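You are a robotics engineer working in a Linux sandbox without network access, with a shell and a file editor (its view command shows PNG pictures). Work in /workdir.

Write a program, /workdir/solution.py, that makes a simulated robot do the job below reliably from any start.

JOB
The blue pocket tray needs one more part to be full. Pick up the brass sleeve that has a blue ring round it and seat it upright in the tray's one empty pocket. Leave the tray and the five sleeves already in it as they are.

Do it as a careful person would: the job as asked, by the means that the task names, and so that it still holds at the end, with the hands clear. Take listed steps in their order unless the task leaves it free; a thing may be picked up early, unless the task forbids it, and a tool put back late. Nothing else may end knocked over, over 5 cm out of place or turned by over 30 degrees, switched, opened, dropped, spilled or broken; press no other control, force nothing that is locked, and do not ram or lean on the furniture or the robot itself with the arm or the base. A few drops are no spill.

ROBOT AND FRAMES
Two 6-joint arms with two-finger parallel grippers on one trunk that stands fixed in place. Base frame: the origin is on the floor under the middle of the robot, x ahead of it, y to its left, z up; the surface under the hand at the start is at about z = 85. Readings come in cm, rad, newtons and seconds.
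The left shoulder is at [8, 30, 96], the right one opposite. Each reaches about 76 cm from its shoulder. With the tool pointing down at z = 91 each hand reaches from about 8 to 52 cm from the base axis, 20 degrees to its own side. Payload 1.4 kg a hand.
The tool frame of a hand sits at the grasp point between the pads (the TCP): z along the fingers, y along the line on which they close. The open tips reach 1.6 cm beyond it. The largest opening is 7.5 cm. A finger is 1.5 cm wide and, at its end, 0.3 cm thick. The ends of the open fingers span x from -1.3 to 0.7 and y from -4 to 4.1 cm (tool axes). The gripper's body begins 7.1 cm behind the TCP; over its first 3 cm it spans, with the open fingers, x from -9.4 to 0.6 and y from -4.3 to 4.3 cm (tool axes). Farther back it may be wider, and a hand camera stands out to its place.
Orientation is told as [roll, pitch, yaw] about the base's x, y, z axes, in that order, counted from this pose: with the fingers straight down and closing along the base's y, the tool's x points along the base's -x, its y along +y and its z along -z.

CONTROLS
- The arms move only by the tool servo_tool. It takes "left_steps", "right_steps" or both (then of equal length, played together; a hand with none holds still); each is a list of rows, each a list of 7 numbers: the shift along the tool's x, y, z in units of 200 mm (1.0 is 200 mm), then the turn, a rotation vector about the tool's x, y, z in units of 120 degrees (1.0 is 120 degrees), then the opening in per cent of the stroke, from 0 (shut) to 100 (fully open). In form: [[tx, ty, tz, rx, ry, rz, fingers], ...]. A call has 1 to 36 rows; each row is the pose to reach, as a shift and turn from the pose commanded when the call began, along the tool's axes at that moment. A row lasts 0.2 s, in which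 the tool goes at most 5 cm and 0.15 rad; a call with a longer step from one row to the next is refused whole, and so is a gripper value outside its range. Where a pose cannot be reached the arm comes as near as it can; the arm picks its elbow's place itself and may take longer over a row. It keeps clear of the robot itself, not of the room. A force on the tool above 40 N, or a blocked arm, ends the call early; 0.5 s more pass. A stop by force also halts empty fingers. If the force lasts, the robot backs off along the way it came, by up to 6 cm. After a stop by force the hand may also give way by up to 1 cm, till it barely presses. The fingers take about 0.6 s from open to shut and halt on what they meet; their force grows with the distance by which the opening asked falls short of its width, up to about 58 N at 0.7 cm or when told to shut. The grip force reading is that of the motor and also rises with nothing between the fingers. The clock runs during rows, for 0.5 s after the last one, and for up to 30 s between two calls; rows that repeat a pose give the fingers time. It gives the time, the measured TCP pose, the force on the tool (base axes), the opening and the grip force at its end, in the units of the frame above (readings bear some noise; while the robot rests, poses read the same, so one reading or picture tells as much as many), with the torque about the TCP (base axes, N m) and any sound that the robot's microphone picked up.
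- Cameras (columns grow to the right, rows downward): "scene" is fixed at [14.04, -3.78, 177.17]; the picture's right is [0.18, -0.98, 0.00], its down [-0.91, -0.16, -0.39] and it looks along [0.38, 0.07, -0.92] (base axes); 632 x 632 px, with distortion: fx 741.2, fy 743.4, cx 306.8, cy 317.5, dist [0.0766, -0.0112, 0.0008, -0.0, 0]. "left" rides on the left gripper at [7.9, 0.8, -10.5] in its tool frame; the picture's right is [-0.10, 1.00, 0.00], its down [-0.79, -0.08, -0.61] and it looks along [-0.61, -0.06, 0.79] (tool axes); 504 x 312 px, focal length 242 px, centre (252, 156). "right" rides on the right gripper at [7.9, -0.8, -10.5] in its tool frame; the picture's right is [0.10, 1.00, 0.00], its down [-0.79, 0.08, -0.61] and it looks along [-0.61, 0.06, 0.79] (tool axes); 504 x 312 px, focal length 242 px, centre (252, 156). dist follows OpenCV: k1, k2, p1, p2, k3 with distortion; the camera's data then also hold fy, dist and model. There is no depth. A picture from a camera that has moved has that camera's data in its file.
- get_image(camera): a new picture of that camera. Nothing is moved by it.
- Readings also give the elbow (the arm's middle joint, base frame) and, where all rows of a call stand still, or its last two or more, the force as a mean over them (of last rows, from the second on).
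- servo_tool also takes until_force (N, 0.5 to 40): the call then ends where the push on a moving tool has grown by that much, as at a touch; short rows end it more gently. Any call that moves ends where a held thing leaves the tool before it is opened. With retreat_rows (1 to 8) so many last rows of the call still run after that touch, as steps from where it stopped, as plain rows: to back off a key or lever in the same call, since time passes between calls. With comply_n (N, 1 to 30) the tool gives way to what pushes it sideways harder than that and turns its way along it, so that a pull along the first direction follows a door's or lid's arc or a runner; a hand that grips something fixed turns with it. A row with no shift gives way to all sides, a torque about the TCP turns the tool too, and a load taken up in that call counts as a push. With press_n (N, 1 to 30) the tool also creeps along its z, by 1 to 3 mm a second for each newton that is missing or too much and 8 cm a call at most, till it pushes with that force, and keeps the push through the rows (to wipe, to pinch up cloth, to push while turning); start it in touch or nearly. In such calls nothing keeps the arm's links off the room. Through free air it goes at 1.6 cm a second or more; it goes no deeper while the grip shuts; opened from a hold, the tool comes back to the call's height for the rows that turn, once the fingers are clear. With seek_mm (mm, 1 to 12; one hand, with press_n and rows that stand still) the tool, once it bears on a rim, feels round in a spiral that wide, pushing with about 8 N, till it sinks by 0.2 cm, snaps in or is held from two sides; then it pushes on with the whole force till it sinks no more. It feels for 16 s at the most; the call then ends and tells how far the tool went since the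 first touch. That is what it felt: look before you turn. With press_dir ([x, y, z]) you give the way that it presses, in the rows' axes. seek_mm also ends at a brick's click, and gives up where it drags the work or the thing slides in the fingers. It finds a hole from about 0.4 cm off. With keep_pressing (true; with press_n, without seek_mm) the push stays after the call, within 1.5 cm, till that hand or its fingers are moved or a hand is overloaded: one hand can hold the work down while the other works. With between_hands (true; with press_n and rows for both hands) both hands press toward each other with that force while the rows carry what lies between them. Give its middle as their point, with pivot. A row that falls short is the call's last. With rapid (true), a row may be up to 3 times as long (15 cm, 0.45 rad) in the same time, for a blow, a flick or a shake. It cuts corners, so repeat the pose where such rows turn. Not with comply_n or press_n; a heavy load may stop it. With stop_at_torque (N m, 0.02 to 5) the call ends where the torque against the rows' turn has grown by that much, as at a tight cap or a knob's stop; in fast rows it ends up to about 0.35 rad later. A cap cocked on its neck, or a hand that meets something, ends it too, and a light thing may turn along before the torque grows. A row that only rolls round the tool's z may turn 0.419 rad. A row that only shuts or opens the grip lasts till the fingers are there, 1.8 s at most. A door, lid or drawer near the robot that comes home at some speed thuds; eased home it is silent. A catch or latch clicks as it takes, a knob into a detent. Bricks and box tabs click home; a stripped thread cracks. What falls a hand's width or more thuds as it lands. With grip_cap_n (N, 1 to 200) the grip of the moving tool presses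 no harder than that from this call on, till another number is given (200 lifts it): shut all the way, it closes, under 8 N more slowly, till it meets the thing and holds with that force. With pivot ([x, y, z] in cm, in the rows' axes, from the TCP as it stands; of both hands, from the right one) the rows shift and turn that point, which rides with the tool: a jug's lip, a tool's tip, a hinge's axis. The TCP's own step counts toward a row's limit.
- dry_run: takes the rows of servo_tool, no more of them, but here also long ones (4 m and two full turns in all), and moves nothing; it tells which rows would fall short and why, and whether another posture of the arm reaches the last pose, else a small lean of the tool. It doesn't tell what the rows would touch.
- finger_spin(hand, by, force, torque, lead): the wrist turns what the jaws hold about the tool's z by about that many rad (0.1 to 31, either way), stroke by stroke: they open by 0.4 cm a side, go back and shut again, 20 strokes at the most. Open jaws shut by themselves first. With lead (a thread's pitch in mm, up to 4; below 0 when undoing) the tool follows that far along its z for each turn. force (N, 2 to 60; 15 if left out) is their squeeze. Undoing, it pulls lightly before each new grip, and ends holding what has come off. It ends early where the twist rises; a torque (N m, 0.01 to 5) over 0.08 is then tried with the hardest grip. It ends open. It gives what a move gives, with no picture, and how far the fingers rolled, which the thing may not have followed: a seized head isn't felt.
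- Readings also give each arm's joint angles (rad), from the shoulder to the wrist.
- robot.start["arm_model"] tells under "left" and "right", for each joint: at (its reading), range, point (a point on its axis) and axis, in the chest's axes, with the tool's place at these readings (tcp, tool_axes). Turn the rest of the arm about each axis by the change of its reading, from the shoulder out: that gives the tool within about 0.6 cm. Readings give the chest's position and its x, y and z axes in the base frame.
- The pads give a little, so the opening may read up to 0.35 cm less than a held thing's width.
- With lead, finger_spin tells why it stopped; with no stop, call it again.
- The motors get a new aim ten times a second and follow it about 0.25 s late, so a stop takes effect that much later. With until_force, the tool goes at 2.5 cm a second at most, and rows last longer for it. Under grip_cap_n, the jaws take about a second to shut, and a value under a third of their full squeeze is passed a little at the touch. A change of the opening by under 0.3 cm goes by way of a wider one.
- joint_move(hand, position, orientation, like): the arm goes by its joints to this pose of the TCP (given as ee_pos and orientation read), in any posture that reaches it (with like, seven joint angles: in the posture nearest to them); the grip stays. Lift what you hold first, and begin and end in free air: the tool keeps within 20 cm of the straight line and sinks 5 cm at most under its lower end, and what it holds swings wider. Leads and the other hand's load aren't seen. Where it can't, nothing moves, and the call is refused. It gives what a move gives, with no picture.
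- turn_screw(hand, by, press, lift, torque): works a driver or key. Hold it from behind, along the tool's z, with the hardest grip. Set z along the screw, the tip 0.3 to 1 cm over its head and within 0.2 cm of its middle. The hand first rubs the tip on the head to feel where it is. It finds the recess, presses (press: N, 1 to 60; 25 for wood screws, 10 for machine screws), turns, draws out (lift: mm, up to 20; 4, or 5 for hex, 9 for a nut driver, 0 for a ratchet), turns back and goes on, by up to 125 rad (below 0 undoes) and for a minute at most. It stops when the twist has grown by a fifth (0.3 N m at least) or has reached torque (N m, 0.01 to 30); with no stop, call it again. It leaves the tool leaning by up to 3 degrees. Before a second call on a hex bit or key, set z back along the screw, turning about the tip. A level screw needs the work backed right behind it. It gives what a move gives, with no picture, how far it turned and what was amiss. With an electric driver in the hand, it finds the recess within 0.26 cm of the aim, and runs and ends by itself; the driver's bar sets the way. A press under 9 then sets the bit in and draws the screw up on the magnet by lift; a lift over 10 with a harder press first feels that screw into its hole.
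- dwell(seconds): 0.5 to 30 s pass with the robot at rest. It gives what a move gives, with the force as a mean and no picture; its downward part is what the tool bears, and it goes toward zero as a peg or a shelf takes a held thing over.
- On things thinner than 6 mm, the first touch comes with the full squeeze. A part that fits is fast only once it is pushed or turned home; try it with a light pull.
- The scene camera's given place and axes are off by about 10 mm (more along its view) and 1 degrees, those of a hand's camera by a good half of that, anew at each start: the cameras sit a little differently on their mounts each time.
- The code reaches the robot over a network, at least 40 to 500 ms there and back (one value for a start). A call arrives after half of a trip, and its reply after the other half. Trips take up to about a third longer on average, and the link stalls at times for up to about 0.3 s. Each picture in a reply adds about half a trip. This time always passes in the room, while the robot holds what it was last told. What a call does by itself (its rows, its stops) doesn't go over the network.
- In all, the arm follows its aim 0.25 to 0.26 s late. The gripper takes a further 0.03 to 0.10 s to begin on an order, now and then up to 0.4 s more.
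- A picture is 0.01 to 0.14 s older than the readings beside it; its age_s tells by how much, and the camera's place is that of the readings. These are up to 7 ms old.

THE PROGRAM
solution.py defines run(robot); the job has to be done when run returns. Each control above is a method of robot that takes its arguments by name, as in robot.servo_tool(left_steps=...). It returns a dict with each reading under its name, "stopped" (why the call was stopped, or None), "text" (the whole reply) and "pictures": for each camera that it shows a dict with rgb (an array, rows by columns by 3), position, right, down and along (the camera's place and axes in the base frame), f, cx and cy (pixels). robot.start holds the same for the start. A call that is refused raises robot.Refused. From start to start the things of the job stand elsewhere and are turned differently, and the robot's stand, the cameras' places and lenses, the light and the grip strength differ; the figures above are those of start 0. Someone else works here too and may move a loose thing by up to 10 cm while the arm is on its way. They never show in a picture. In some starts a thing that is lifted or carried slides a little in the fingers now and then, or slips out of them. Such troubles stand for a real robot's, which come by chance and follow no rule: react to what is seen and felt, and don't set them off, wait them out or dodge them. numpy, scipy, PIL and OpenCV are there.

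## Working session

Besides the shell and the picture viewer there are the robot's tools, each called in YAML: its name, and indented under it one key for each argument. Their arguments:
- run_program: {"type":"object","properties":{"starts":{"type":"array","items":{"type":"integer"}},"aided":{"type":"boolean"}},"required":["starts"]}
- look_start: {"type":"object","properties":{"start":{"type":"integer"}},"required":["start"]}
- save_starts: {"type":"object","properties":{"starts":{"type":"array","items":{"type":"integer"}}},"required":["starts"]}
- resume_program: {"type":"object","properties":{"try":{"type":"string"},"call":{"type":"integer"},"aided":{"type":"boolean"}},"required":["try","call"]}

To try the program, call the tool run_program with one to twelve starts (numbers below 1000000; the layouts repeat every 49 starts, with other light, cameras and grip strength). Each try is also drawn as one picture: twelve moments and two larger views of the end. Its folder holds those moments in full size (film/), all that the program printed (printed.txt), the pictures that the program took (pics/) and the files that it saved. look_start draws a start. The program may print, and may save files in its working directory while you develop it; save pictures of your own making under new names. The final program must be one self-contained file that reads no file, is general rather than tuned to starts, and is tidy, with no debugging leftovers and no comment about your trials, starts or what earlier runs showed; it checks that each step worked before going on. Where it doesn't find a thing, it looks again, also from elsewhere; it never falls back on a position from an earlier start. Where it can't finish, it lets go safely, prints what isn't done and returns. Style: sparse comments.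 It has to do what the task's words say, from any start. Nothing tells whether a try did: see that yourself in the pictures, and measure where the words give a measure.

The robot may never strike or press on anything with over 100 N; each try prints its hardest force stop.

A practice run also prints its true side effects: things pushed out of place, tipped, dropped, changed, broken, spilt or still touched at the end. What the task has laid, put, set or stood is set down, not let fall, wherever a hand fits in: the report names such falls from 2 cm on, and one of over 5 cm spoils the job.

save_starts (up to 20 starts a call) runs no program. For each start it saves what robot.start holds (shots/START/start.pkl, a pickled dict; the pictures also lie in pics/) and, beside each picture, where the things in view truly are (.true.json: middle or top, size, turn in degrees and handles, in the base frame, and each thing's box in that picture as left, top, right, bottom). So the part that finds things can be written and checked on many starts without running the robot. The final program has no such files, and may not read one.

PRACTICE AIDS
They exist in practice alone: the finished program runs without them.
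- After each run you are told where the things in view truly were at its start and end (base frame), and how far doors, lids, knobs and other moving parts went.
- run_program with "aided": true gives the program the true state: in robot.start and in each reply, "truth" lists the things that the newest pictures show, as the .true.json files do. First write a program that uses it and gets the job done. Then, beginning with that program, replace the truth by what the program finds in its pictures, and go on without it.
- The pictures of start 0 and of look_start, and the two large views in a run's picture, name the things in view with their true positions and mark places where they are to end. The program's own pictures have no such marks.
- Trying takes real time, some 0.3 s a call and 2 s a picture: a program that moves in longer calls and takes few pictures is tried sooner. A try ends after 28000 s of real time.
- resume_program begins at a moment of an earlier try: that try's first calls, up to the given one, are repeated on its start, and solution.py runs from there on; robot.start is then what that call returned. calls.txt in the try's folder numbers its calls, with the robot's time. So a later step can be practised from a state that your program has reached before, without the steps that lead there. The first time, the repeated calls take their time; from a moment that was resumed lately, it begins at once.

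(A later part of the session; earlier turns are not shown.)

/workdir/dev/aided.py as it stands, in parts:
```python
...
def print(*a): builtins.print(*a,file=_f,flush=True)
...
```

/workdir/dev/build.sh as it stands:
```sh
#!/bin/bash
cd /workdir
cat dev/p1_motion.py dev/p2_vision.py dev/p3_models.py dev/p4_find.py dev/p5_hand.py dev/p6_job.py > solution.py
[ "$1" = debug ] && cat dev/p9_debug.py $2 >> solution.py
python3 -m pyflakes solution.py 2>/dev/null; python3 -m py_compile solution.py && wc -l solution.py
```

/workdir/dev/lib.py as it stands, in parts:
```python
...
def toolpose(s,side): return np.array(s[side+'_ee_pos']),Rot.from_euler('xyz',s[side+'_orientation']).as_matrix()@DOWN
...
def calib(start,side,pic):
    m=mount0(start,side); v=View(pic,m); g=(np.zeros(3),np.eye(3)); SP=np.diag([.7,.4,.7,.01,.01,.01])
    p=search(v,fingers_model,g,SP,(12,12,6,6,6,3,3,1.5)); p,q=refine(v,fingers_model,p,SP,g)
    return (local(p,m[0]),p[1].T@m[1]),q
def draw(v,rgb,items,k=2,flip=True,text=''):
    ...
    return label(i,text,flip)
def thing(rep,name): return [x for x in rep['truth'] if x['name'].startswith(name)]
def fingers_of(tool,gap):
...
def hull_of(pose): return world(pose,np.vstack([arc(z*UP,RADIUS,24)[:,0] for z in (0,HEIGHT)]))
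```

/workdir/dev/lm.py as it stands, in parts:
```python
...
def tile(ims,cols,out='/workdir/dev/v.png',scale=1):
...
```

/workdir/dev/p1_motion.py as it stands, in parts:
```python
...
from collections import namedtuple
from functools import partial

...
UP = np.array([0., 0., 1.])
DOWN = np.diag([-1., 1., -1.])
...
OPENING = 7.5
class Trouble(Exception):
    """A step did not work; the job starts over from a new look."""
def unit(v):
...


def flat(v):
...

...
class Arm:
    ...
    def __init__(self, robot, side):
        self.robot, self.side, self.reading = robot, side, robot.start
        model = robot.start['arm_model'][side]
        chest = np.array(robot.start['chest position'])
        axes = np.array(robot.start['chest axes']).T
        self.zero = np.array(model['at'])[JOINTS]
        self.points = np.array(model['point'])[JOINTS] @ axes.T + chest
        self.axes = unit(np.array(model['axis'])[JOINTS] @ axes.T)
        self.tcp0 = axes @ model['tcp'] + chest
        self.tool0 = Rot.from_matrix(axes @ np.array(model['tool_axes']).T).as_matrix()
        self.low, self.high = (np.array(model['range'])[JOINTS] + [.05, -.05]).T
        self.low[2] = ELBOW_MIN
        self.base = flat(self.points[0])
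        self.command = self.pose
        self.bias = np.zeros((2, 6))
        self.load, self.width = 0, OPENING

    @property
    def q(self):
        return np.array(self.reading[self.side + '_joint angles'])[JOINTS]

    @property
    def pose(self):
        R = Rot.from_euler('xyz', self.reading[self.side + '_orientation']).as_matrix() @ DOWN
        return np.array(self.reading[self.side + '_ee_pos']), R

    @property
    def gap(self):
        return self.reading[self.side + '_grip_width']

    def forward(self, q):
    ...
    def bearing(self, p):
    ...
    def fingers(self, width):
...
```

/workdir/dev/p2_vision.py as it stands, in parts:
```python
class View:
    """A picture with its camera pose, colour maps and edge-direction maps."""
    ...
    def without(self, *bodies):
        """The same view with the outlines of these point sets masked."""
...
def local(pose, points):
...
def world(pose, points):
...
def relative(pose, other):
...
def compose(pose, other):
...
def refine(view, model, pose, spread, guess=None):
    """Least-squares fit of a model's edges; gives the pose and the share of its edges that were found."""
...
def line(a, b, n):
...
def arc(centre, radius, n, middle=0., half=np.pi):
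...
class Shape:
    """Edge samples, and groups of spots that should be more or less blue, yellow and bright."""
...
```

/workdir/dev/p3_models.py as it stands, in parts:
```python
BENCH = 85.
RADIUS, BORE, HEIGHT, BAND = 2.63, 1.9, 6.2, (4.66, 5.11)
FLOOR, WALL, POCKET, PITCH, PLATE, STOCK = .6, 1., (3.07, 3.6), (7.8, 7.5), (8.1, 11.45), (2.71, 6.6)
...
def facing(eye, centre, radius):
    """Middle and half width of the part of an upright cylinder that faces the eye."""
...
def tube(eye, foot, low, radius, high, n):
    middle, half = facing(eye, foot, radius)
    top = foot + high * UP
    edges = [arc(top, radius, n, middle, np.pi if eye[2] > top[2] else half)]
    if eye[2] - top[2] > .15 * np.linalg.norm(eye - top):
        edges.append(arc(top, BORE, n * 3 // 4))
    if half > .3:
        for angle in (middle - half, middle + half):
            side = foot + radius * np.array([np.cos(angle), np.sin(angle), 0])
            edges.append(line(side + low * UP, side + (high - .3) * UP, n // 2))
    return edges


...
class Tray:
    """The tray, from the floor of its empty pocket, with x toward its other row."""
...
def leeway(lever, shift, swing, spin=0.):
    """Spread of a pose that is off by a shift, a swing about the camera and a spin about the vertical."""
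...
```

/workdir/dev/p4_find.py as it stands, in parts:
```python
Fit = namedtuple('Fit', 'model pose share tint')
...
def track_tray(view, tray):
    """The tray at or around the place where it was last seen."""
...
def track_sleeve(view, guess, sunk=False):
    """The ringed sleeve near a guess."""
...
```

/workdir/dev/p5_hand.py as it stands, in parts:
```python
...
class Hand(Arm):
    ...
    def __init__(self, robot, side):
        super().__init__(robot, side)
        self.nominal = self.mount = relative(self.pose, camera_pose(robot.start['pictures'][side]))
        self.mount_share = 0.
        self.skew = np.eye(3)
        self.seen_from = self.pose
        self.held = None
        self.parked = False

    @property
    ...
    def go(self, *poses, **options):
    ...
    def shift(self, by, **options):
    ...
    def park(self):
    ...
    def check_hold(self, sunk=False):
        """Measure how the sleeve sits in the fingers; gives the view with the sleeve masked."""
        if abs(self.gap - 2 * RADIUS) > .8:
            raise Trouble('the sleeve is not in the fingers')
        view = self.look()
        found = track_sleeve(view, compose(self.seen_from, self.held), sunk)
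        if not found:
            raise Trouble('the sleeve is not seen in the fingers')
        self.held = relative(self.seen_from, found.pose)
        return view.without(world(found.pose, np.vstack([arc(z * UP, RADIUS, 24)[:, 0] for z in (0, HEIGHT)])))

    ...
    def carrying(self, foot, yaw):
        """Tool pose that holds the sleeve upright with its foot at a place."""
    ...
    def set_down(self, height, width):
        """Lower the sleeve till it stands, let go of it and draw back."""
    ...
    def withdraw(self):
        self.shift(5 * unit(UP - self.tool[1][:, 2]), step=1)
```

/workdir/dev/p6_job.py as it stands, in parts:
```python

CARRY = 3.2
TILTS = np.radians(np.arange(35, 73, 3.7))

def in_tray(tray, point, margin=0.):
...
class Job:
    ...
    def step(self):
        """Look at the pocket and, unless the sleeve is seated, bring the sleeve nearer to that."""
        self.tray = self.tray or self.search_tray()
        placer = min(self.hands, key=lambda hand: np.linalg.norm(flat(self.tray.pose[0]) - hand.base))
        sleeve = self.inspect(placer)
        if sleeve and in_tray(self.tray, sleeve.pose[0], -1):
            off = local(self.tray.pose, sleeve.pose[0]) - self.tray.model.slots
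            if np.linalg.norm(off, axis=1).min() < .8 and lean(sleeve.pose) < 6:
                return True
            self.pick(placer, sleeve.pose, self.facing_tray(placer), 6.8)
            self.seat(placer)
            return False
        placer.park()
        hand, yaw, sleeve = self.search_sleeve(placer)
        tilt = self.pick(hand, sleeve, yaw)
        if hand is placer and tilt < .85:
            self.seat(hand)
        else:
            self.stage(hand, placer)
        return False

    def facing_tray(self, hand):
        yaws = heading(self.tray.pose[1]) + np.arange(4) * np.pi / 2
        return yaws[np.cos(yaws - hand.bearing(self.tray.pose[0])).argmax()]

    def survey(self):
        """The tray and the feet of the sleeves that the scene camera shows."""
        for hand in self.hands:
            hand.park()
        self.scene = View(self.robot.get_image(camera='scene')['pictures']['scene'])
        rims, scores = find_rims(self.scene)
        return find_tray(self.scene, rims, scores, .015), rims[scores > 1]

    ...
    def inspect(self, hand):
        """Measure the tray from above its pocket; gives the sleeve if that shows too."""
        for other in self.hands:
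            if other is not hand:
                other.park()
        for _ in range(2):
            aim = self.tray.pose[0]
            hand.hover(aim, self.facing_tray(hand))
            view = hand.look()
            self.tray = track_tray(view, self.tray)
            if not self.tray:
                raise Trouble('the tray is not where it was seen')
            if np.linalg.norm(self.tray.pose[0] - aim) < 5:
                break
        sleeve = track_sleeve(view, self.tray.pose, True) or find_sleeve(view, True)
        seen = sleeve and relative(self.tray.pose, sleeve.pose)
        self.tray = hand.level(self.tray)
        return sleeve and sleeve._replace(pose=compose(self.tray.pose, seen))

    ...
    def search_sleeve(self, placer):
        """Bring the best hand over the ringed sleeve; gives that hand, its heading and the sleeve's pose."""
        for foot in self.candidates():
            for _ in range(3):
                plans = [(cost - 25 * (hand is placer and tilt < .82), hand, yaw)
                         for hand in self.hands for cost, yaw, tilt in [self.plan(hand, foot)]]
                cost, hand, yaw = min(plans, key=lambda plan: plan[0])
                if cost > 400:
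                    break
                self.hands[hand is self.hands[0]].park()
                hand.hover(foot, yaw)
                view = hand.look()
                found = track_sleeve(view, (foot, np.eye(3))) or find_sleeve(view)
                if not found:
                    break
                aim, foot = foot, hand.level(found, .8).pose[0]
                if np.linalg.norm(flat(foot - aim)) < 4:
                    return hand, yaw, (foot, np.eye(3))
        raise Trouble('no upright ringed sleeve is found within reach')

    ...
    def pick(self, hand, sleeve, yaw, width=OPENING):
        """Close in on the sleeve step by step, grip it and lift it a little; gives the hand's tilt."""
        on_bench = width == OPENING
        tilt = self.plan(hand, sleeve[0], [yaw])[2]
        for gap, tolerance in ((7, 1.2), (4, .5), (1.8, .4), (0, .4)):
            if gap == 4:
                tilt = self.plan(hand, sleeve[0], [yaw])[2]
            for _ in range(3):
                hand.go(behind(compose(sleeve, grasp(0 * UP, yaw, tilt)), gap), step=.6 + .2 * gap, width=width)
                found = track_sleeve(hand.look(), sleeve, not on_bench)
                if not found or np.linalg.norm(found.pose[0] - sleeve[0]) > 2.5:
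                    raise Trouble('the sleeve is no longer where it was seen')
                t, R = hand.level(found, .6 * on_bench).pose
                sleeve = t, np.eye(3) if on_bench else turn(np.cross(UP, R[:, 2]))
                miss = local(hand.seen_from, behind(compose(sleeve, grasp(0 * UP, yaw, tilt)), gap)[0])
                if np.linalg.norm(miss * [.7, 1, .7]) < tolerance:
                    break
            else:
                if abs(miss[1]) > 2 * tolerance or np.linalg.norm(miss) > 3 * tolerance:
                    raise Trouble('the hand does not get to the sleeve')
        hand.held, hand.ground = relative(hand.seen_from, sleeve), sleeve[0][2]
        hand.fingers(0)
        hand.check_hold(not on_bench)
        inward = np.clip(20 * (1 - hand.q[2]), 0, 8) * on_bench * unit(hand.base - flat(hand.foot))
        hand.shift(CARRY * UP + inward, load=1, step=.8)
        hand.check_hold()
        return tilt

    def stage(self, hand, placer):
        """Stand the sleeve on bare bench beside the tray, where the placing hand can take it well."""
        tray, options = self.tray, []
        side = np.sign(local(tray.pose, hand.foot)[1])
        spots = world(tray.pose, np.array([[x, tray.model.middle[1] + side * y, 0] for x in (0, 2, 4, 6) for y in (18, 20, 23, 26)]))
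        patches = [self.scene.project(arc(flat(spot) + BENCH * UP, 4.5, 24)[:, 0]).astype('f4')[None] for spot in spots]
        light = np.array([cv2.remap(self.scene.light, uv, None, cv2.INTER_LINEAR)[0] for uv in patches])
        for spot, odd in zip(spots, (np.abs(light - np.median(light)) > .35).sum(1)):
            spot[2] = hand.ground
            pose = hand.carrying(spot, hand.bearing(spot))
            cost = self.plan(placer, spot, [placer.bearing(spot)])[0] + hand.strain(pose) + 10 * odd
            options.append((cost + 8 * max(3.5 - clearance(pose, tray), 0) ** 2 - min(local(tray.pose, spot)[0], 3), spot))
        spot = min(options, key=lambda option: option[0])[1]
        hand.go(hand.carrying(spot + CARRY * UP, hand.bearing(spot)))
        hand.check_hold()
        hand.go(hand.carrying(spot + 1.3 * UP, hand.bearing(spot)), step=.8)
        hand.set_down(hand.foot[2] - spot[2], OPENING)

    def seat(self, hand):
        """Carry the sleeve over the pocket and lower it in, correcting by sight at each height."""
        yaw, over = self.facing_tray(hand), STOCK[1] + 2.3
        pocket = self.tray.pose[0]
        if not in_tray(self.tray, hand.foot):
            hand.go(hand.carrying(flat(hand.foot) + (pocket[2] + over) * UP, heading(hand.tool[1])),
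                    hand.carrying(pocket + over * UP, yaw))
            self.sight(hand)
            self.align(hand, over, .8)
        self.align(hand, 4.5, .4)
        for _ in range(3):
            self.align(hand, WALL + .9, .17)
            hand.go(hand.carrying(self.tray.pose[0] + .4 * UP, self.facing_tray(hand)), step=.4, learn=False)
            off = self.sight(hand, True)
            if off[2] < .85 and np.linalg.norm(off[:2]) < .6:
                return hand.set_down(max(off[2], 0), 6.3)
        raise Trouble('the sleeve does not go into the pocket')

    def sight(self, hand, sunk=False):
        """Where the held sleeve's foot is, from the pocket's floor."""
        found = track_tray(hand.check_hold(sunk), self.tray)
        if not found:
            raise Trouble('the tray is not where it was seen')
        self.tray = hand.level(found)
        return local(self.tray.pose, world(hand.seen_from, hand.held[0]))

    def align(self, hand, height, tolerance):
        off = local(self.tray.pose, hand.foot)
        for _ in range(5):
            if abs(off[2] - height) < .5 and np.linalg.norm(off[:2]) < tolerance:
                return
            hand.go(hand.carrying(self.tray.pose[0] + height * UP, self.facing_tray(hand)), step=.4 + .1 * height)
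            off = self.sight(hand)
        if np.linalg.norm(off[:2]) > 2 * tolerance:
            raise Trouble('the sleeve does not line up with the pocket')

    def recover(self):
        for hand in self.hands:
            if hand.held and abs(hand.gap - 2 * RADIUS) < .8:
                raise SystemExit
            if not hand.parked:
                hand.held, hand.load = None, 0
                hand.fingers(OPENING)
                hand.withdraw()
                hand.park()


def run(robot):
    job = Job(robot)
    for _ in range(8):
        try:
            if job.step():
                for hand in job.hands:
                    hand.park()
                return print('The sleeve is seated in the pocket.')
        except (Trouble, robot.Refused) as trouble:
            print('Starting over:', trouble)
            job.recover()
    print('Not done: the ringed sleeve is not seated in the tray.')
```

```bash
cd /workdir; grep -v 'track_' runs/013_start4/trace.txt | cut -c1-150 | head -150
```

```text
== step
  mv l t5 [ 30.99  31.5  101.  ] tilt 29 err [-0.08  0.02 -0.04] rot 0.1 q3 2.04 w 7.49 L0 skew [0. 0. 0.]
  mv r t11 [ 30.99 -31.5  101.  ] tilt 29 err [ 0.01 -0.07 -0.02] rot 0.3 q3 2.05 w 7.49 L0 skew [0. 0. 0.]
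    #0 c3 scene ([57.9, -19.8, 88.2], 0)
      find_tray [53.7  14.23 85.57] lean 0.1 yaw 0 0.80/0.92
== inspect left
  mv l t18 [46.7  14.22 99.07] tilt 22 err [-0.02 -0.08 -0.01] rot 0.3 q3 1.19 w 7.49 L0 skew [0. 0. 0.]
    #1 c5 left ([57.9, -19.8, 88.2], 0)
      mount [-0.33 -0.06  1.42] 0.82
      find_sleeve None
  mv l t24 [ 30.99  31.5  101.  ] tilt 30 err [-0.04 -0.05  0.05] rot 0.1 q3 2.05 w 7.49 L0 skew [-1.  1.  0.]
== search_sleeve left
    #2 c7 scene ([57.9, -19.8, 88.2], 0)
      find_tray [53.7  14.23 85.57] lean 0.1 yaw 0 0.80/0.92
  mv r t33 [ 51.19 -21.51  98.5 ] tilt 22 err [-0.03  0.01 -0.08] rot 0.2 q3 1.07 w 7.49 L0 skew [0. 0. 0.]
    #3 c9 right ([57.9, -19.8, 88.2], 0)
      mount [-0.69  0.17  1.42] 0.85
== pick right 0.18566352014256218
  mv r t37 [ 53.65 -20.89  94.54] tilt 32 err [-0.04 -0.06 -0.1 ] rot 0.4 q3 1.41 w 7.49 L0 skew [ 1. -3. -0.]
    #4 c11 right ([57.9, -19.8, 88.2], 0)
  mv r t40 [ 55.58 -20.52  91.83] tilt 31 err [0.16 0.02 0.14] rot 0.2 q3 1.34 w 7.49 L0 skew [ 1. -4. -0.]
    #5 c13 right ([57.9, -19.8, 88.2], 0)
  mv r t43 [ 56.98 -20.22  90.05] tilt 31 err [-0.03  0.   -0.1 ] rot 0.1 q3 1.30 w 7.49 L0 skew [ 1. -4. -1.]
    #6 c15 right ([57.9, -19.8, 88.2], 0)
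  mv r t45 [ 58.03 -20.04  88.57] tilt 31 err [ 0.06 -0.03 -0.04] rot 0.2 q3 1.25 w 7.49 L0 skew [ 1. -4. -1.]
    #7 c17 right ([57.9, -19.8, 88.2], 0)
    #8 c19 right ([57.9, -19.8, 88.2], 0)
  mv r t52 [ 58.3  -20.03  91.75] tilt 31 err [-0.24 -0.03 -0.8 ] rot 1.3 q3 1.14 w 5.4 L1 skew [ 1. -4. -1.]
    #9 c21 right ([57.6, -19.9, 90.4], 1)
== stage right left
  mv r t55 [55.11 -8.05 91.82] tilt 32 err [-0.26 -0.1  -0.05] rot 0.5 q3 1.13 w 5.4 L1 skew [ 1. -4. -1.]
    #10 c23 right ([54.5, -7.9, 91.3], 1)
  mv r t58 [55.11 -8.06 90.01] tilt 32 err [-0.03 -0.1  -0.06] rot 0.8 q3 1.17 w 5.4 L1 skew [ 1. -4. -1.]
== set_down 1.2380486921756102 7.5
  mv r t61 [55.08 -8.16 87.81] tilt 31 err [0.21 0.22 0.76] rot 0.8 q3 1.22 w 5.4 L1 skew [ 1. -4. -1.]
  mv r t63 [55.29 -7.94 88.47] tilt 32 err [-0.01 -0.12  0.04] rot 0.1 q3 1.22 w 5.4 L0 skew [ 1. -4. -1.]
  mv r t68 [53.85 -8.66 93.25] tilt 32 err [ 0.07 -0.08 -0.25] rot 0.5 q3 1.18 w 7.49 L0 skew [ 1. -4. -1.]
== step
== inspect left
  mv r t75 [ 30.99 -31.5  101.  ] tilt 25 err [-0.   -0.1   0.17] rot 0.4 q3 1.97 w 7.49 L0 skew [ 1. -4. -1.]
  mv l t79 [48.27 14.98 99.16] tilt 23 err [-0.05  0.02 -0.07] rot 0.4 q3 1.14 w 7.49 L0 skew [-1.  1.  0.]
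    #11 c31 left ([54.9, -7.5, 88.2], 0)
      mount [-0.33 -0.06  1.42] 0.82
      find_sleeve [54.43 -7.58 85.56] lean 0.5 yaw 0 0.96/0.97
  mv l t86 [ 30.99  31.5  101.  ] tilt 30 err [-0.04  0.02 -0.03] rot 0.3 q3 2.05 w 7.49 L0 skew [-1.  1.  0.]
== search_sleeve left
    #12 c33 scene ([54.9, -7.5, 88.2], 0)
      find_tray [53.7  14.23 85.56] lean 0.1 yaw 0 0.81/0.92
  mv l t94 [46.27 -1.25 98.5 ] tilt 32 err [-0.05 -0.08 -0.1 ] rot 0.2 q3 1.07 w 7.49 L0 skew [-1.  1.  0.]
    #13 c35 left ([54.9, -7.5, 88.2], 0)
      mount [-0.32 -0.02  1.38] 0.94
== pick left -0.6598996039620699
  mv l t98 [50.94 -5.23 94.98] tilt 44 err [-0.26 -0.13 -0.23] rot 0.6 q3 1.19 w 7.49 L0 skew [-1.  2.  0.]
    #14 c37 left ([54.9, -7.5, 88.2], 0)
  mv l t101 [52.59 -6.38 93.  ] tilt 44 err [ 0.14 -0.19  0.26] rot 0.7 q3 1.10 w 7.49 L0 skew [-1.  2.  0.]
    #15 c39 left ([54.9, -7.5, 88.2], 0)
  mv l t103 [53.96 -7.   91.41] tilt 44 err [-0.2  -0.02 -0.13] rot 0.2 q3 1.03 w 7.49 L0 skew [-1.  2.  0.]
    #16 c41 left ([54.9, -7.5, 88.2], 0)
  mv l t106 [54.91 -7.71 90.07] tilt 44 err [ 0.38 -0.08  0.22] rot 0.6 q3 0.94 w 7.49 L0 skew [-1.  2.  0.]
    #17 c43 left ([54.9, -7.5, 88.2], 0)
    #18 c45 left ([55.0, -7.5, 88.2], 0)
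  mv l t112 [54.21 -7.04 93.5 ] tilt 45 err [-0.18  0.06 -1.01] rot 1.1 q3 0.96 w 5.4 L1 skew [-1.  2.  0.]
    #19 c47 left ([53.7, -6.5, 90.1], 0)
== seat left
  mv l t123 [55.6  15.01 99.14] tilt 44 err [ 0.15 -0.09 -0.56] rot 0.6 q3 1.37 w 5.4 L1 skew [-1.  2.  0.]
    #20 c50 left ([55.3, 14.9, 96.4], 1)
      off [-0.05 -0.5   7.83] held [3.3  0.01 3.09] lean 0.8
  mv l t126 [55.83 15.39 99.64] tilt 43 err [ 0.04 -0.03  0.06] rot 0.7 q3 1.33 w 5.4 L1 skew [-1.  2.  0.]
    #21 c52 left ([55.4, 15.3, 97.6], 1)
      off [ 0.14 -0.06  9.04] held [3.29 0.02 3.1 ] lean 0.7
  mv l t130 [55.79 15.41 95.17] tilt 43 err [-0.03 -0.09  0.08] rot 0.3 q3 1.47 w 5.32 L1 skew [-1.  1.  0.]
    #22 c54 left ([55.1, 15.4, 93.1], 0)
      off [-0.2  -0.02  4.51] held [3.44 0.05 3.1 ] lean 0.5
  mv l t134 [55.95 15.37 92.62] tilt 43 err [ 0.04  0.07 -0.02] rot 0.3 q3 1.54 w 5.32 L1 skew [-1.  1.  0.]
    #23 c56 left ([55.3, 15.5, 90.4], 0)
      off [-0.01  0.08  1.82] held [3.45 0.06 3.08] lean 0.3
  mv l t137 [55.97 15.34 91.15] tilt 43 err [ 0.41 -0.17  0.69] rot 1.4 q3 1.58 w 5.32 L1 skew [-1.  1.  0.]
    #24 c58 left ([55.8, 15.3, 89.8], 2)
      off [ 0.44 -0.08  1.09] held [3.56 0.06 3.02] lean 1.0
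  mv l t140 [56.02 15.24 92.66] tilt 44 err [-0.05 -0.03 -0.38] rot 0.5 q3 1.55 w 5.32 L1 skew [-1.  1.  0.]
    #25 c60 left ([55.4, 15.5, 90.1], 1)
      off [0.08 0.09 1.4 ] held [3.43 0.06 3.14] lean 0.4
  mv l t143 [55.89 15.16 92.8 ] tilt 43 err [ 0.07  0.03 -0.19] rot 0.2 q3 1.54 w 5.32 L1 skew [-1.  1.  0.]
    #26 c62 left ([55.4, 15.3, 90.4], 1)
      off [ 0.04 -0.07  1.73] held [3.44 0.07 3.14] lean 0.2
  mv l t146 [55.91 15.25 91.28] tilt 43 err [ 0.2 -0.   0.6] rot 0.6 q3 1.58 w 5.32 L1 skew [-1.  1.  0.]
    #27 c64 left ([55.5, 15.3, 89.7], 2)
      off [ 0.09 -0.08  1.08] held [3.57 0.06 3.02] lean 0.3
  mv l t149 [56.06 15.3  92.68] tilt 44 err [-0.05  0.03 -0.21] rot 0.2 q3 1.56 w 5.32 L1 skew [-1.  1.  0.]
    #28 c66 left ([55.4, 15.4, 90.2], 1)
      off [0.16 0.05 1.54] held [3.44 0.06 3.15] lean 0.4
  mv l t152 [55.91 15.26 91.32] tilt 43 err [-0.02 -0.19  0.5 ] rot 0.5 q3 1.58 w 5.32 L1 skew [-1.  1.  0.]
    #29 c68 left ([55.3, 15.3, 89.7], 2)
      off [-0.12 -0.1   1.05] held [3.57 0.07 3.03] lean 0.3
== recover
Traceback (most recent call last):
  File "solution.py", line 905, in run
    if job.step():
       ~~~~~~~~^^
  File "solution.py", line 933, in g
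    r = f(self, *a, **k)
  File "solution.py", line 707, in step
    self.seat(hand)
    ~~~~~~~~~^^^^^^
  File "solution.py", line 933, in g
    r = f(self, *a, **k)
  File "solution.py", line 870, in seat
    raise Trouble('the sleeve does not go into the pocket')
<run_path>.Trouble: the sleeve does not go into the pocket

During handling of the above exception, another exception occurred:

Traceback (most recent call last):
  File "solution.py", line 966, in run
    try: _run(r)
         ~~~~^^^
  File "solution.py", line 911, in run
    job.recover()
    ~~~~~~~~~~~^^
  File "solution.py", line 933, in g
    r = f(self, *a, **k)
  File "solution.py", line 893, in recover
    raise SystemExit
SystemExit
```

```bash
cd /workdir; cat > dev/v4.py <<'E'
exec(open('dev/lib.py').read())
# collect frames with held sleeve over the pocket
FR=[]
for f in sorted(glob.glob('runs/00[78]*/log.pkl')):
    start,LOG=pickle.load(open(f,'rb')); M=None; pk=np.array(thing(start,'front middle')[0]['top'])
    for k,(tag,side,rd,im) in enumerate(LOG):
        if side!='left' or side not in im['pictures']: continue
        pic=im['pictures'][side]
        if M is None: M=calib(start,side,pic)[0]
        c=thing(im,'blue')
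        if tag in('over','over2','fix','unloaded') and c and np.linalg.norm((c[0]['centre']-pk)[:2])<2:
            FR.append((f[5:16],k,pic,toolpose(rd,side),M,rd['left_grip_width'],np.array(c[0]['centre'])-3.2*UP-pk,c[0]['tilt'],pk))
for f in sorted(glob.glob('runs/013*/log.pkl')):
    start,LOG=pickle.load(open(f,'rb')); M=None; pk=np.array(thing(start,'front middle')[0]['top'])
    for k,e in enumerate(LOG):
        if e['cam']!='left': continue
        if e['reading']['left_grip_width']>7.4: M=calib(start,'left',e['pic'])[0]
        c=thing(e,'blue')
        if c and np.linalg.norm((c[0]['centre']-pk)[:2])<2:
            FR.append((f[5:16],k,e['pic'],toolpose(e['reading'],'left'),M,e['reading']['left_grip_width'],np.array(c[0]['centre'])-3.2*UP-pk,c[0]['tilt'],pk))
OUT=[]
for n,k,pic,tool,M,gap,off,tilt,pk in FR:
    v=View(pic,compose(tool,M)); vf=v.without(*fingers_of(tool,gap)); sunk=off[2]<1.4
    F=track_sleeve(vf,(tool[0]-4.7*UP,np.eye(3)),sunk)
    if not F: print(n,k,'MISS'); continue
    F=track_sleeve(vf,F.pose,sunk)
    G=track_tray(vf.without(hull_of(F.pose)),Fit(Tray(0),(F.pose[0]-off,np.eye(3)),0,0))
    if not G: print(n,k,'TMISS'); continue
    e=local(G.pose,world(F.pose,3.2*UP))-3.2*UP-off
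    OUT.append((n,k,pic,tool,M,gap,off,F.pose,G.pose,e))
pickle.dump(OUT,open('/tmp/over.pkl','wb'))
for n in sorted({o[0] for o in OUT}):
    s=n
    for lo,hi in((6,12),(3.5,6),(1.4,3.5),(-1,1.4)):
        E=[o[-1] for o in OUT if o[0]==n and lo<=o[6][2]<hi]
        s+=f' | {np.mean(E,0)}' if E else ' | -'
    print(s)
E
python3 dev/v4.py
```

```text
007_start12 | [-0.25  0.05  0.24] | [-0.24 -0.01  0.25] | [-0.23  0.03  0.24] | [-0.36  0.04  0.24]
007_start3/ | [-0.27 -0.02  0.25] | [-0.28 -0.03  0.29] | [-0.27  0.    0.21] | [-0.29 -0.    0.22]
007_start4/ | [-0.24  0.01  0.24] | [-0.24 -0.01  0.21] | [-0.22 -0.01  0.21] | [-0.26  0.03  0.15]
007_start8/ | [-0.23  0.07  0.15] | [-0.23  0.05  0.16] | [-0.24  0.02  0.18] | [-0.25  0.03  0.11]
008_start10 | [-0.08  0.04  0.18] | [-0.03  0.02  0.07] | [-0.13 -0.01  0.08] | [-0.29 -0.04 -0.08]
008_start11 | [-0.28  0.01  0.23] | [-0.3   0.03  0.18] | [-0.21  0.01  0.16] | [-0.32  0.02  0.18]
008_start13 | [-0.27  0.05  0.21] | [-0.3  -0.03  0.24] | [-0.28 -0.01  0.27] | [-0.4   0.01  0.25]
008_start14 | [-0.3 -0.   0.2] | [-0.31 -0.01  0.19] | [-0.26  0.01  0.23] | [-0.37  0.02  0.22]
008_start35 | [-0.27  0.09  0.21] | [-0.26 -0.01  0.19] | [-0.28  0.03  0.22] | [-0.31  0.04  0.24]
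008_start5/ | [-0.21 -0.05  0.28] | [-0.2   0.04  0.34] | [-0.29  0.04  0.28] | [-0.31  0.01  0.25]
008_start6/ | [-0.28  0.01  0.26] | [-0.23  0.01  0.25] | [-0.28  0.02  0.26] | [-0.35  0.04  0.25]
013_start12 | [-0.22  0.08  0.18] | [-0.26 -0.    0.2 ] | [-0.27  0.01  0.2 ] | [-0.36  0.03  0.15]
013_start4/ | [-0.24  0.06  0.23] | [-0.18 -0.02  0.2 ] | [-0.19  0.03  0.16] | [-0.35  0.03  0.1 ]
```

```bash
cd /workdir; cat dev/v1.py; cat dev/v2.py | head -60
```

```text
exec(open('dev/lib.py').read())
ims=[];rng=np.random.default_rng(1)
for f in sorted(glob.glob('runs/00[78]*/log.pkl')):
    start,LOG=pickle.load(open(f,'rb')); M={}
    for k,(tag,side,rd,im) in enumerate(LOG):
        if side not in im['pictures'] or tag=='trouble': continue
        pic=im['pictures'][side]
        if side not in M: M[side]=calib(start,side,pic)[0]
        if tag not in ('over','over2','fix','unloaded'): continue
        t,R=toolpose(rd,side); v=View(pic,(t+R@M[side][0],R@M[side][1]))
        c=np.array(thing(im,'blue')[0]['centre'])-3.18*UP; pk=np.array(thing(start,'front middle')[0]['top'])
        t0=time.time()
        g=(c,np.eye(3)); sp=leeway(c-v.position,.6,.05)
        p=search(v,sleeve_model,g,sp); p,q=refine(v,sleeve_model,p,sp,g)
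        hide_fingers(v,(t,R),rd[side+'_grip_width']); hide_sleeve(v,p)
        T=Tray(0); g=(pk,np.eye(3)); sp=leeway(pk-v.position,1,.05,.03)
        P=search(v,T,g,sp); P,Q=refine(v,T,P,sp,g)
        rel=local(P,p[0])
        print(f[5:16],k,tag.ljust(8),round(q,2),round(Q,2),'rel',rel,'err',rel-(c-pk),'tilt',(P[1].T@p[1][:,2])[:2]*57.3,thing(im,'blue')[0]['tilt'],'n',P[1][:2,2]*57.3,'intool',local((t,R),p[0]+p[1][:,2]*4.7),round(time.time()-t0,2))
        if tag=='over2': ims.append(draw(v,pic['rgb'],[(sleeve_model,p),(T,P)],2,text=f).crop((100,180,900,624)))
tile(ims[:8],2)
exec(open('dev/lib.py').read())
PS=dict(bore=1.9,h=6.35,b0=4.65,b1=5.2,rt=2.65,rb=2.65,foot=2.65)
PT=dict(p0=2.95,p1=3.45,wall=1.,px=8.,py=11.5,stock=6.7,rt=2.65,bore=1.9,r=2.65,pb=3.45)
def tube2(eye,foot,low,high,n,r,rt,bore):
    middle,half=facing(eye,foot,r); top=foot+high*UP
    e=[arc(top,rt,n,middle,np.pi if eye[2]>foot[2]+6.5 else half)]
    if eye[2]-foot[2]-6.5>.15*np.linalg.norm(eye-foot): e.append(arc(top,bore,n*3//4))
    for a in (middle-half,middle+half):
        s=foot+r*np.array([np.cos(a),np.sin(a),0]); e.append(line(s+low*UP,s+6*UP,n//2))
    return e
def sm(P):
    def m(eye):
        middle,half=facing(eye,0*UP,RADIUS); ar=lambda z,r,n=16: arc(z*UP,r,n,middle,.85*half)
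        return Shape(tube2(eye,0*UP,.2,P['h'],32,2.65,P['rt'],P['bore'])+[ar(0,P['foot'],24),ar(P['b0'],P['rb']),ar(P['b1'],P['rb'])])
    return m
def tm(P):
    T=Tray(0)
    def m(eye):
        c=T.middle+np.array([[1,1,0],[-1,1,0],[-1,-1,0],[1,-1,0]])*[P['px'],P['py'],0]
        e=[line(c[k-1],c[k],24) for k in range(4)]
        for s in T.slots:
            n=24 if s.any() else 48
            e+=[arc(s+P['wall']*UP,P[r],n) for r in('p0','p1')]+[arc(s,P['pb'],n//2,*facing(eye,s,3.45))]
        for s in T.filled: e+=tube2(eye,s,1.5,P['stock'],20,P['r'],P['rt'],P['bore'])
        return Shape(e,(),lambda p:~np.any([hidden(eye,p,s,2.4,6.4) for s in T.filled]+[hidden(eye,p,s,3.3,.9) for s in T.slots],0))
    return m
D=[]
for f in sorted(glob.glob('runs/00[78]*/log.pkl')):
    start,LOG=pickle.load(open(f,'rb')); M={}
    for k,(tag,side,rd,im) in enumerate(LOG):
        if side not in im['pictures'] or tag=='trouble': continue
        pic=im['pictures'][side]
        if side not in M: M[side]=calib(start,side,pic)[0]
        if tag not in ('over2','pre','lift') and not(tag=='fix' and LOG[k-2][0]=='over2'): continue
        t,R=toolpose(rd,side); v=View(pic,(t+R@M[side][0],R@M[side][1]))
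        c=np.array(thing(im,'blue')[0]['centre'])-3.18*UP; pk=np.array(thing(start,'front middle')[0]['top'])
        g=(c,np.eye(3)); sp=leeway(c-v.position,.6,.05)
        p=search(v,sleeve_model,g,sp); p,q=refine(v,sleeve_model,p,sp,g); v.maps={}
        if q>.6: D.append(['s',v,p,sp,g])
        if tag in('pre','lift'): continue
        v=View(pic,(v.position,v.axes)); hide_fingers(v,(t,R),rd[side+'_grip_width']); hide_sleeve(v,p)
        g=(pk,np.eye(3)); sp=leeway(pk-v.position,1,.05,.03)
        P=search(v,Tray(0),g,sp); P,Q=refine(v,Tray(0),P,sp,g); v.maps={}; D.append(['t',v,P,sp,g])
for kind,P,mk in (('s',PS,sm),('t',PT,tm)):
  P0=dict(P)
  for it in range(6):
    H=np.eye(len(P))/.1**2; b=-H@np.array([P[k]-P0[k] for k in P]); Q=[]
    for d in D:
        if d[0]!=kind: continue
        _,v,p,sp,g=d; p,q=refine(v,mk(P),p,sp,g); d[2]=p; Q.append(q); eye=local(p,v.position)
        e=mk(P)(eye).edges@p[1].T; e[:,0]+=p[0]; px,n=v.trace(e); o,c,s=v.offsets(px,n,3); obs=px+o[:,None]*n
        res=lambda P,p:((v.project(mk(P)(eye).edges[:,0]@p[1].T+p[0])-obs)*n).sum(1)
        r=res(P,p)
        try: Jv=np.array([(res({**P,k:P[k]+1e-5},p)-r)*1e5 for k in P]).T
        except ValueError: continue
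        Jp=np.array([(res(P,moved(p,e*1e-4))-r)*1e4 for e in np.eye(6)]).T
        w=c/(1+(r/1.)**2); S=np.linalg.inv(sp@sp.T); dr=np.r_[p[0]-g[0],rotvec(p[1])]
        A=Jp.T*w@Jp+S; B=Jv.T*w@Jp; gp=-Jp.T@(w*r)-S@dr
        H+=Jv.T*w@Jv-B@np.linalg.solve(A,B.T); b+=-Jv.T@(w*r)-B@np.linalg.solve(A,gp)
    for k,s in zip(P,np.linalg.solve(H,b)): P[k]+=s
```

```bash
cd /workdir; python3 - <<'E'
import json
for x in json.load(open('shots/3/pics/000_scene.true.json'))['things']:
    if 'sleeve' in x['name'] or 'pocket' in x['name']: print({k:x[k] for k in x if k in('name','size','foot_top_z','centre','top')})
E
sed -i 's/^RADIUS, BORE, HEIGHT, BAND = .*/RADIUS, BORE, HEIGHT, BAND = 2.69, 1.92, 6.33, (4.76, 5.22)/' dev/p3_models.py; python3 dev/v4.py
```

```text
{'name': 'blue-ringed brass sleeve', 'centre': [64.9, 2.4, 88.2], 'size': [5.3, 5.3, 6.4], 'foot_top_z': [85.0, 91.3]}
{'name': 'front middle pocket', 'top': [55.1, 20.1, 85.6], 'size': [5.9, 5.9]}
{'name': 'turned brass sleeve', 'centre': [55.1, 27.6, 88.9], 'size': [5.3, 5.3, 6.7], 'foot_top_z': [85.6, 92.3]}
{'name': 'pocket tray', 'centre': [59.0, 20.1, 85.8], 'size': [23.0, 16.0, 1.6], 'foot_top_z': [85.0, 86.6]}
{'name': 'turned brass sleeve', 'centre': [62.9, 27.6, 88.9], 'size': [5.3, 5.3, 6.7], 'foot_top_z': [85.6, 92.3]}
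{'name': 'turned brass sleeve', 'centre': [55.1, 12.6, 88.9], 'size': [5.3, 5.3, 6.7], 'foot_top_z': [85.6, 92.3]}
{'name': 'turned brass sleeve', 'centre': [62.9, 20.1, 88.9], 'size': [5.3, 5.3, 6.7], 'foot_top_z': [85.6, 92.3]}
{'name': 'turned brass sleeve', 'centre': [62.9, 12.6, 88.9], 'size': [5.3, 5.3, 6.7], 'foot_top_z': [85.6, 92.3]}
007_start12 | [0.04 0.02 0.05] | [ 0.04 -0.04  0.07] | [0.06 0.   0.07] | [-0.06  0.02  0.06]
007_start3/ | [-0.02 -0.02  0.07] | [-0.03 -0.03  0.11] | [-0.01  0.    0.03] | [-0.05 -0.01  0.05]
007_start4/ | [-0.02 -0.01  0.09] | [ 0.01 -0.01  0.04] | [ 0.03 -0.02  0.05] | [ 0.    0.01 -0.1 ]
007_start8/ | [0.05 0.06 0.  ] | [0.06 0.04 0.02] | [0.06 0.01 0.04] | [-0.    0.01 -0.08]
008_start10 | [0.19 0.01 0.02] | [ 0.22 -0.01 -0.08] | [ 0.14 -0.03 -0.08] | [-0.04 -0.07 -0.23]
008_start11 | [-0.01 -0.03  0.06] | [-0.03 -0.01  0.02] | [ 0.05 -0.02  0.01] | [-0.04 -0.01 -0.04]
008_start13 | [0.02 0.03 0.02] | [-0.02 -0.04  0.05] | [ 0.   -0.02  0.09] | [-0.12  0.    0.07]
008_start14 | [-0.05 -0.02  0.03] | [-0.06 -0.03  0.01] | [-0.02 -0.    0.05] | [-0.13  0.01  0.05]
008_start35 | [-0.03  0.05  0.03] | [-0.02 -0.04  0.02] | [-0.04  0.01  0.04] | [-0.06  0.03  0.07]
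008_start5/ | [ 0.05 -0.09  0.08] | [ 0.07 -0.    0.14] | [-0.02  0.    0.08] | [-0.04 -0.03  0.06]
008_start6/ | [-0.03 -0.03  0.06] | [ 0.01 -0.02  0.06] | [-0.03 -0.02  0.07] | [-0.11  0.01  0.07]
013_start12 | [0.06 0.05 0.  ] | [ 0.03 -0.03  0.03] | [ 0.02 -0.01  0.03] | [-0.08  0.   -0.02]
013_start4/ | [0.   0.03 0.1 ] | [ 0.06 -0.04  0.07] | [0.05 0.01 0.02] | [-0.12  0.01 -0.05]
```

```bash
cd /workdir; cat > dev/t7.py <<'E'
exec(open('dev/lib.py').read())
OUT=pickle.load(open('/tmp/over.pkl','rb')); ims=[]
for name in ('008_start10','008_start14'):
    n,k,pic,tool,M,gap,off,F,G,e=[o for o in OUT if o[0]==name and 1.4<o[6][2]<2.6][0]
    v=View(pic,compose(tool,M)).without(*fingers_of(tool,gap))
    ims.append(draw(v,pic['rgb'],[(sleeve_model,F),(Tray(0),G)],4,text=name).crop((640,300,1400,1200)))
tile(ims,2)
E
python3 dev/t7.py
```

```text
(no output)
```

View /workdir/dev/v.png

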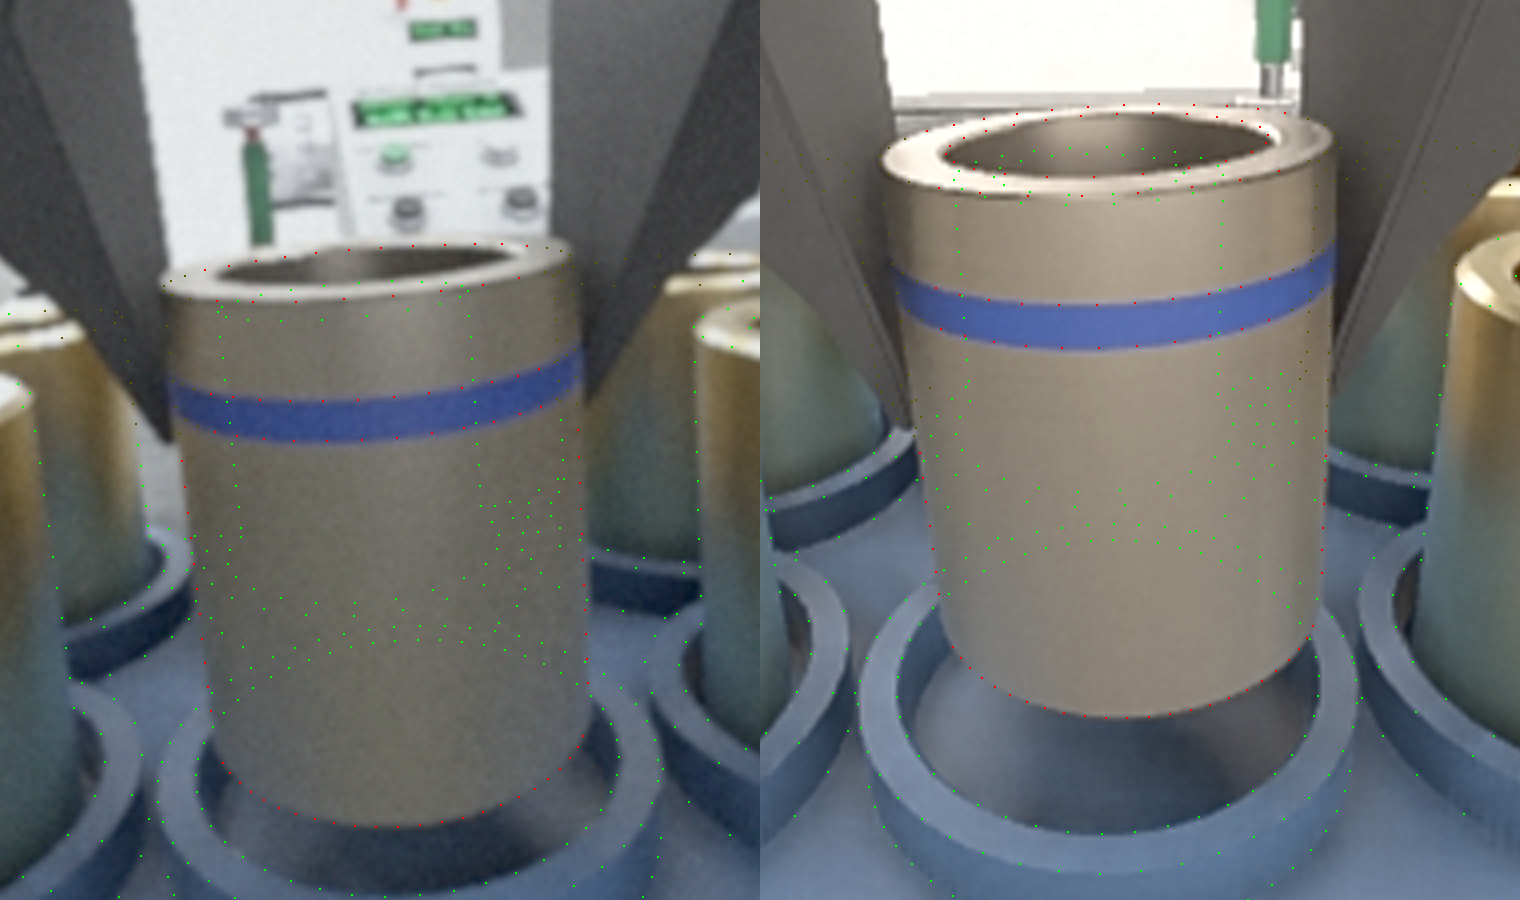

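```bash
cd /workdir; cat > dev/t8.py <<'E'
exec(open('dev/lib.py').read())
OUT=pickle.load(open('/tmp/over.pkl','rb'))
OUT=[o for o in OUT if 1.3<o[6][2]<6]
V=[View(o[2],compose(o[3],o[4])).without(*fingers_of(o[3],o[5])) for o in OUT]
def mk(ntop,nside,nband,nfoot):
    def m(eye):
        middle,half=facing(eye,0*UP,RADIUS); around=lambda z,n: arc(z*UP,RADIUS,n,middle,.85*half)
        e=[around(z,nband) for z in BAND]+[around(0,nfoot)]
        if ntop: e+=tube(eye,0*UP,.2,RADIUS,HEIGHT,ntop)[:-2]
        for a in (middle-half,middle+half):
            s=RADIUS*np.array([np.cos(a),np.sin(a),0]); e.append(line(s+.2*UP,s+6*UP,nside))
        return Shape(e)
    return m
for cfg in ((32,16,16,24),(0,16,16,24),(0,32,16,24),(0,24,24,32),(8,24,24,24),(0,8,24,32)):
    E={}
    for o,v in zip(OUT,V):
        n,k,pic,tool,M,gap,off,F,G,e=o
        p,q=refine(v,mk(*cfg),F,leeway(F[0]-v.position,.3,.03),F)
        E.setdefault(n,[]).append(np.r_[local(G,world(p,3.2*UP))-3.2*UP-off,np.degrees(G[1].T@p[1][:,2])[:2]])
    m=np.array([np.mean(x,0) for x in E.values()]); w=np.sqrt(np.mean([np.var(x,0) for x in E.values()],0))
    print(cfg,'mean',m.mean(0),'sd',m.std(0),'within',w,'\n   x',m[:,0])
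E
python3 dev/t8.py
```

```text
(32, 16, 16, 24) mean [ 0.02 -0.01  0.04  0.19  0.33] sd [0.05 0.01 0.04 0.57 0.83] within [0.03 0.03 0.03 0.21 0.14] 
   x [ 0.06 -0.02  0.02  0.07  0.16  0.03 -0.   -0.03 -0.03  0.01 -0.02  0.01  0.05]
(0, 16, 16, 24) mean [-0.   -0.01  0.06 -0.15  0.34] sd [0.05 0.01 0.04 0.67 0.83] within [0.03 0.03 0.03 0.2  0.15] 
   x [ 0.04 -0.03 -0.    0.05  0.12  0.   -0.03 -0.07 -0.06  0.01 -0.07  0.01  0.01]
(0, 32, 16, 24) mean [-0.03 -0.01  0.08 -0.32  0.34] sd [0.05 0.01 0.03 0.75 0.84] within [0.03 0.03 0.03 0.22 0.15] 
   x [ 0.02 -0.05 -0.02  0.04  0.06 -0.03 -0.06 -0.09 -0.09 -0.   -0.08 -0.02 -0.02]
(0, 24, 24, 32) mean [-0.02 -0.01  0.07 -0.25  0.37] sd [0.05 0.01 0.03 0.73 0.83] within [0.03 0.03 0.03 0.2  0.14] 
   x [ 0.04 -0.04 -0.02  0.05  0.08 -0.01 -0.05 -0.09 -0.08  0.01 -0.08 -0.01 -0.  ]
(8, 24, 24, 24) mean [ 0.   -0.01  0.05 -0.04  0.37] sd [0.04 0.01 0.03 0.7  0.83] within [0.03 0.03 0.03 0.23 0.15] 
   x [ 0.05 -0.03 -0.    0.07  0.1   0.   -0.01 -0.05 -0.05  0.01 -0.03 -0.    0.  ]
(0, 8, 24, 32) mean [ 0.01 -0.01  0.05 -0.04  0.35] sd [0.05 0.01 0.04 0.64 0.83] within [0.03 0.03 0.03 0.18 0.14] 
   x [ 0.07 -0.01  0.01  0.05  0.15  0.02 -0.02 -0.05 -0.06  0.01 -0.06  0.02  0.03]
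```

```bash
cd /workdir; python3 - <<'E'
p='dev/p3_models.py'; s=open(p).read()
s=s.replace("side + (high - .3) * UP, n // 2))","side + (high - .3) * UP, n * 3 // 4))")
open(p,'w').write(s)
p='dev/p1_motion.py'; s=open(p).read()
s=s.replace("""        self.load, self.width = 0, OPENING
""","""        self.load, self.width = 0, OPENING
        self.stopped = False
""")
s=s.replace("""                self.command = self.pose
                raise Trouble(self.reading['stopped'])
""","""                self.command, self.stopped = self.pose, True
                raise Trouble(self.reading['stopped'])

    def resync(self):
        \"\"\"After a stop the commanded pose is unknown; command a known one.\"\"\"
        p, R = self.pose
        self.stopped, self.bias = False, np.zeros((2, 6))
        self.reading = self.robot.joint_move(hand=self.side, position=p.tolist(),
                                             orientation=Rot.from_matrix(R @ DOWN).as_euler('xyz').tolist(),
                                             like=self.reading[self.side + '_joint angles'])
        self.command = p, R
""")
open(p,'w').write(s)
p='dev/p5_hand.py'; s=open(p).read()
s=s.replace("""        self.held = None
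        self.parked = False
""","""        self.held = self.origin = None
        self.parked = False
""")
s=s.replace("""        if abs(self.gap - 2 * RADIUS) > .8:
            raise""","""        if not self.holding:
            raise""")
s=s.replace("""    @property
    def foot(self):""","""    @property
    def holding(self):
        return self.held is not None and abs(self.gap - 2 * RADIUS) < .8

    @property
    def foot(self):""")
s=s.replace("""        self.shift(5 * unit(UP - self.tool[1][:, 2]), step=1)
""","""        self.shift(5 * unit(UP - self.tool[1][:, 2]), step=1, load=0)
""")
open(p,'w').write(s)
p='dev/p6_job.py'; s=open(p).read()
s=s.replace("""        hand.held, hand.ground = relative(hand.seen_from, sleeve), sleeve[0][2]
""","""        hand.held = relative(hand.seen_from, sleeve)
        if on_bench:
            hand.origin = sleeve[0]
""")
s=s.replace("spot[2] = hand.ground","spot[2] = hand.origin[2]")
a=s.index("        spot = min(options"); b=s.index("    def seat(")
s=s[:a]+'''        self.stand(hand, min(options, key=lambda option: option[0])[1])

    def stand(self, hand, spot):
        yaw = hand.bearing(spot)
        hand.go(hand.carrying(spot + CARRY * UP, yaw))
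        with suppress(Trouble):
            hand.check_hold()
        hand.go(hand.carrying(spot + 1.3 * UP, yaw), step=.8)
        hand.set_down(hand.foot[2] - spot[2], OPENING)

'''+s[b:]
a=s.index("        for _ in range(3):\n            self.align"); b=s.index("    def sight(")
s=s[:a]+'''        for _ in range(3):
            self.align(hand, WALL + .7, .14)
            for path in (np.array([.4 * UP]), np.vstack([arc(.6 * UP, .35, 8)[:, 0], .4 * UP])):
                hand.go(*[hand.carrying(self.tray.pose[0] + point, yaw) for point in path], step=.4, learn=False)
                off = self.sight(hand, True)
                if off[2] < .8 and np.linalg.norm(off[:2]) < .6:
                    return hand.set_down(max(off[2], 0), 6.3)
        raise Trouble('the sleeve does not go into the pocket')

'''+s[b:]
s=s.replace("        yaw, over = self.facing_tray(hand), STOCK[1] + 2.3\n        pocket = self.tray.pose[0]\n","        yaw, pocket = self.facing_tray(hand), self.tray.pose[0]\n")
s=s.replace("over) * UP","OVER) * UP").replace("+ over * UP","+ OVER * UP").replace("hand, over, .8","hand, OVER, .8")
s=s.replace("CARRY = 3.2\n","CARRY, OVER = 3.2, STOCK[1] + 2.5\n")
s=s.replace("""            if abs(off[2] - height) < .5 and""","""            if abs(off[2] - height) < .4 + .1 * height and""")
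a=s.index("    def recover(")
s=s[:a]+'''    def recover(self):
        """Put a held sleeve back where it was taken, and get the hands clear."""
        for hand in self.hands:
            if hand.holding:
                near = not self.tray or in_tray(self.tray, hand.foot, 6)
                height = BENCH + FLOOR + OVER if near else hand.origin[2] + CARRY
                hand.shift((height - hand.foot[2]) * UP, step=1, load=1)
            elif not hand.parked:
                if .5 < hand.gap < 6:
                    hand.fingers(hand.gap + 1)
                hand.held = None
                hand.withdraw()
            if hand.stopped:
                hand.resync()
            if hand.holding:
                hand.go(hand.carrying(flat(hand.origin) + height * UP, hand.bearing(hand.origin)))
                self.stand(hand, hand.origin)
            hand.park()


def run(robot):
    job, troubled = Job(robot), False
    for _ in range(10):
        try:
            if troubled:
                job.recover()
            troubled = False
            if job.step():
                job.park()
                print('The sleeve is seated in the pocket.')
                return
        except (Trouble, robot.Refused) as trouble:
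            print('Starting over:', trouble)
            troubled = True
    with suppress(Trouble, robot.Refused):
        job.recover()
    print('Not done: the ringed sleeve is not seated in the tray.')
'''
s=s.replace("""    def facing_tray(""","""    def park(self, but=None):
        for hand in self.hands:
            if hand is not but:
                hand.park()

    def facing_tray(""")
s=s.replace("""        for hand in self.hands:
            hand.park()
        self.scene""","""        self.park()
        self.scene""")
s=s.replace("""        for other in self.hands:
            if other is not hand:
                other.park()
""","""        self.park(but=hand)
""")
s=s.replace("self.hands[hand is self.hands[0]].park()","self.park(but=hand)")
s=s.replace("        placer.park()\n","")
open(p,'w').write(s)
p='dev/p1_motion.py'; s=open(p).read()
s=s.replace("from functools","from contextlib import suppress\nfrom functools")
open(p,'w').write(s)
E
dev/build.sh debug
```

```text
1004 solution.py
```

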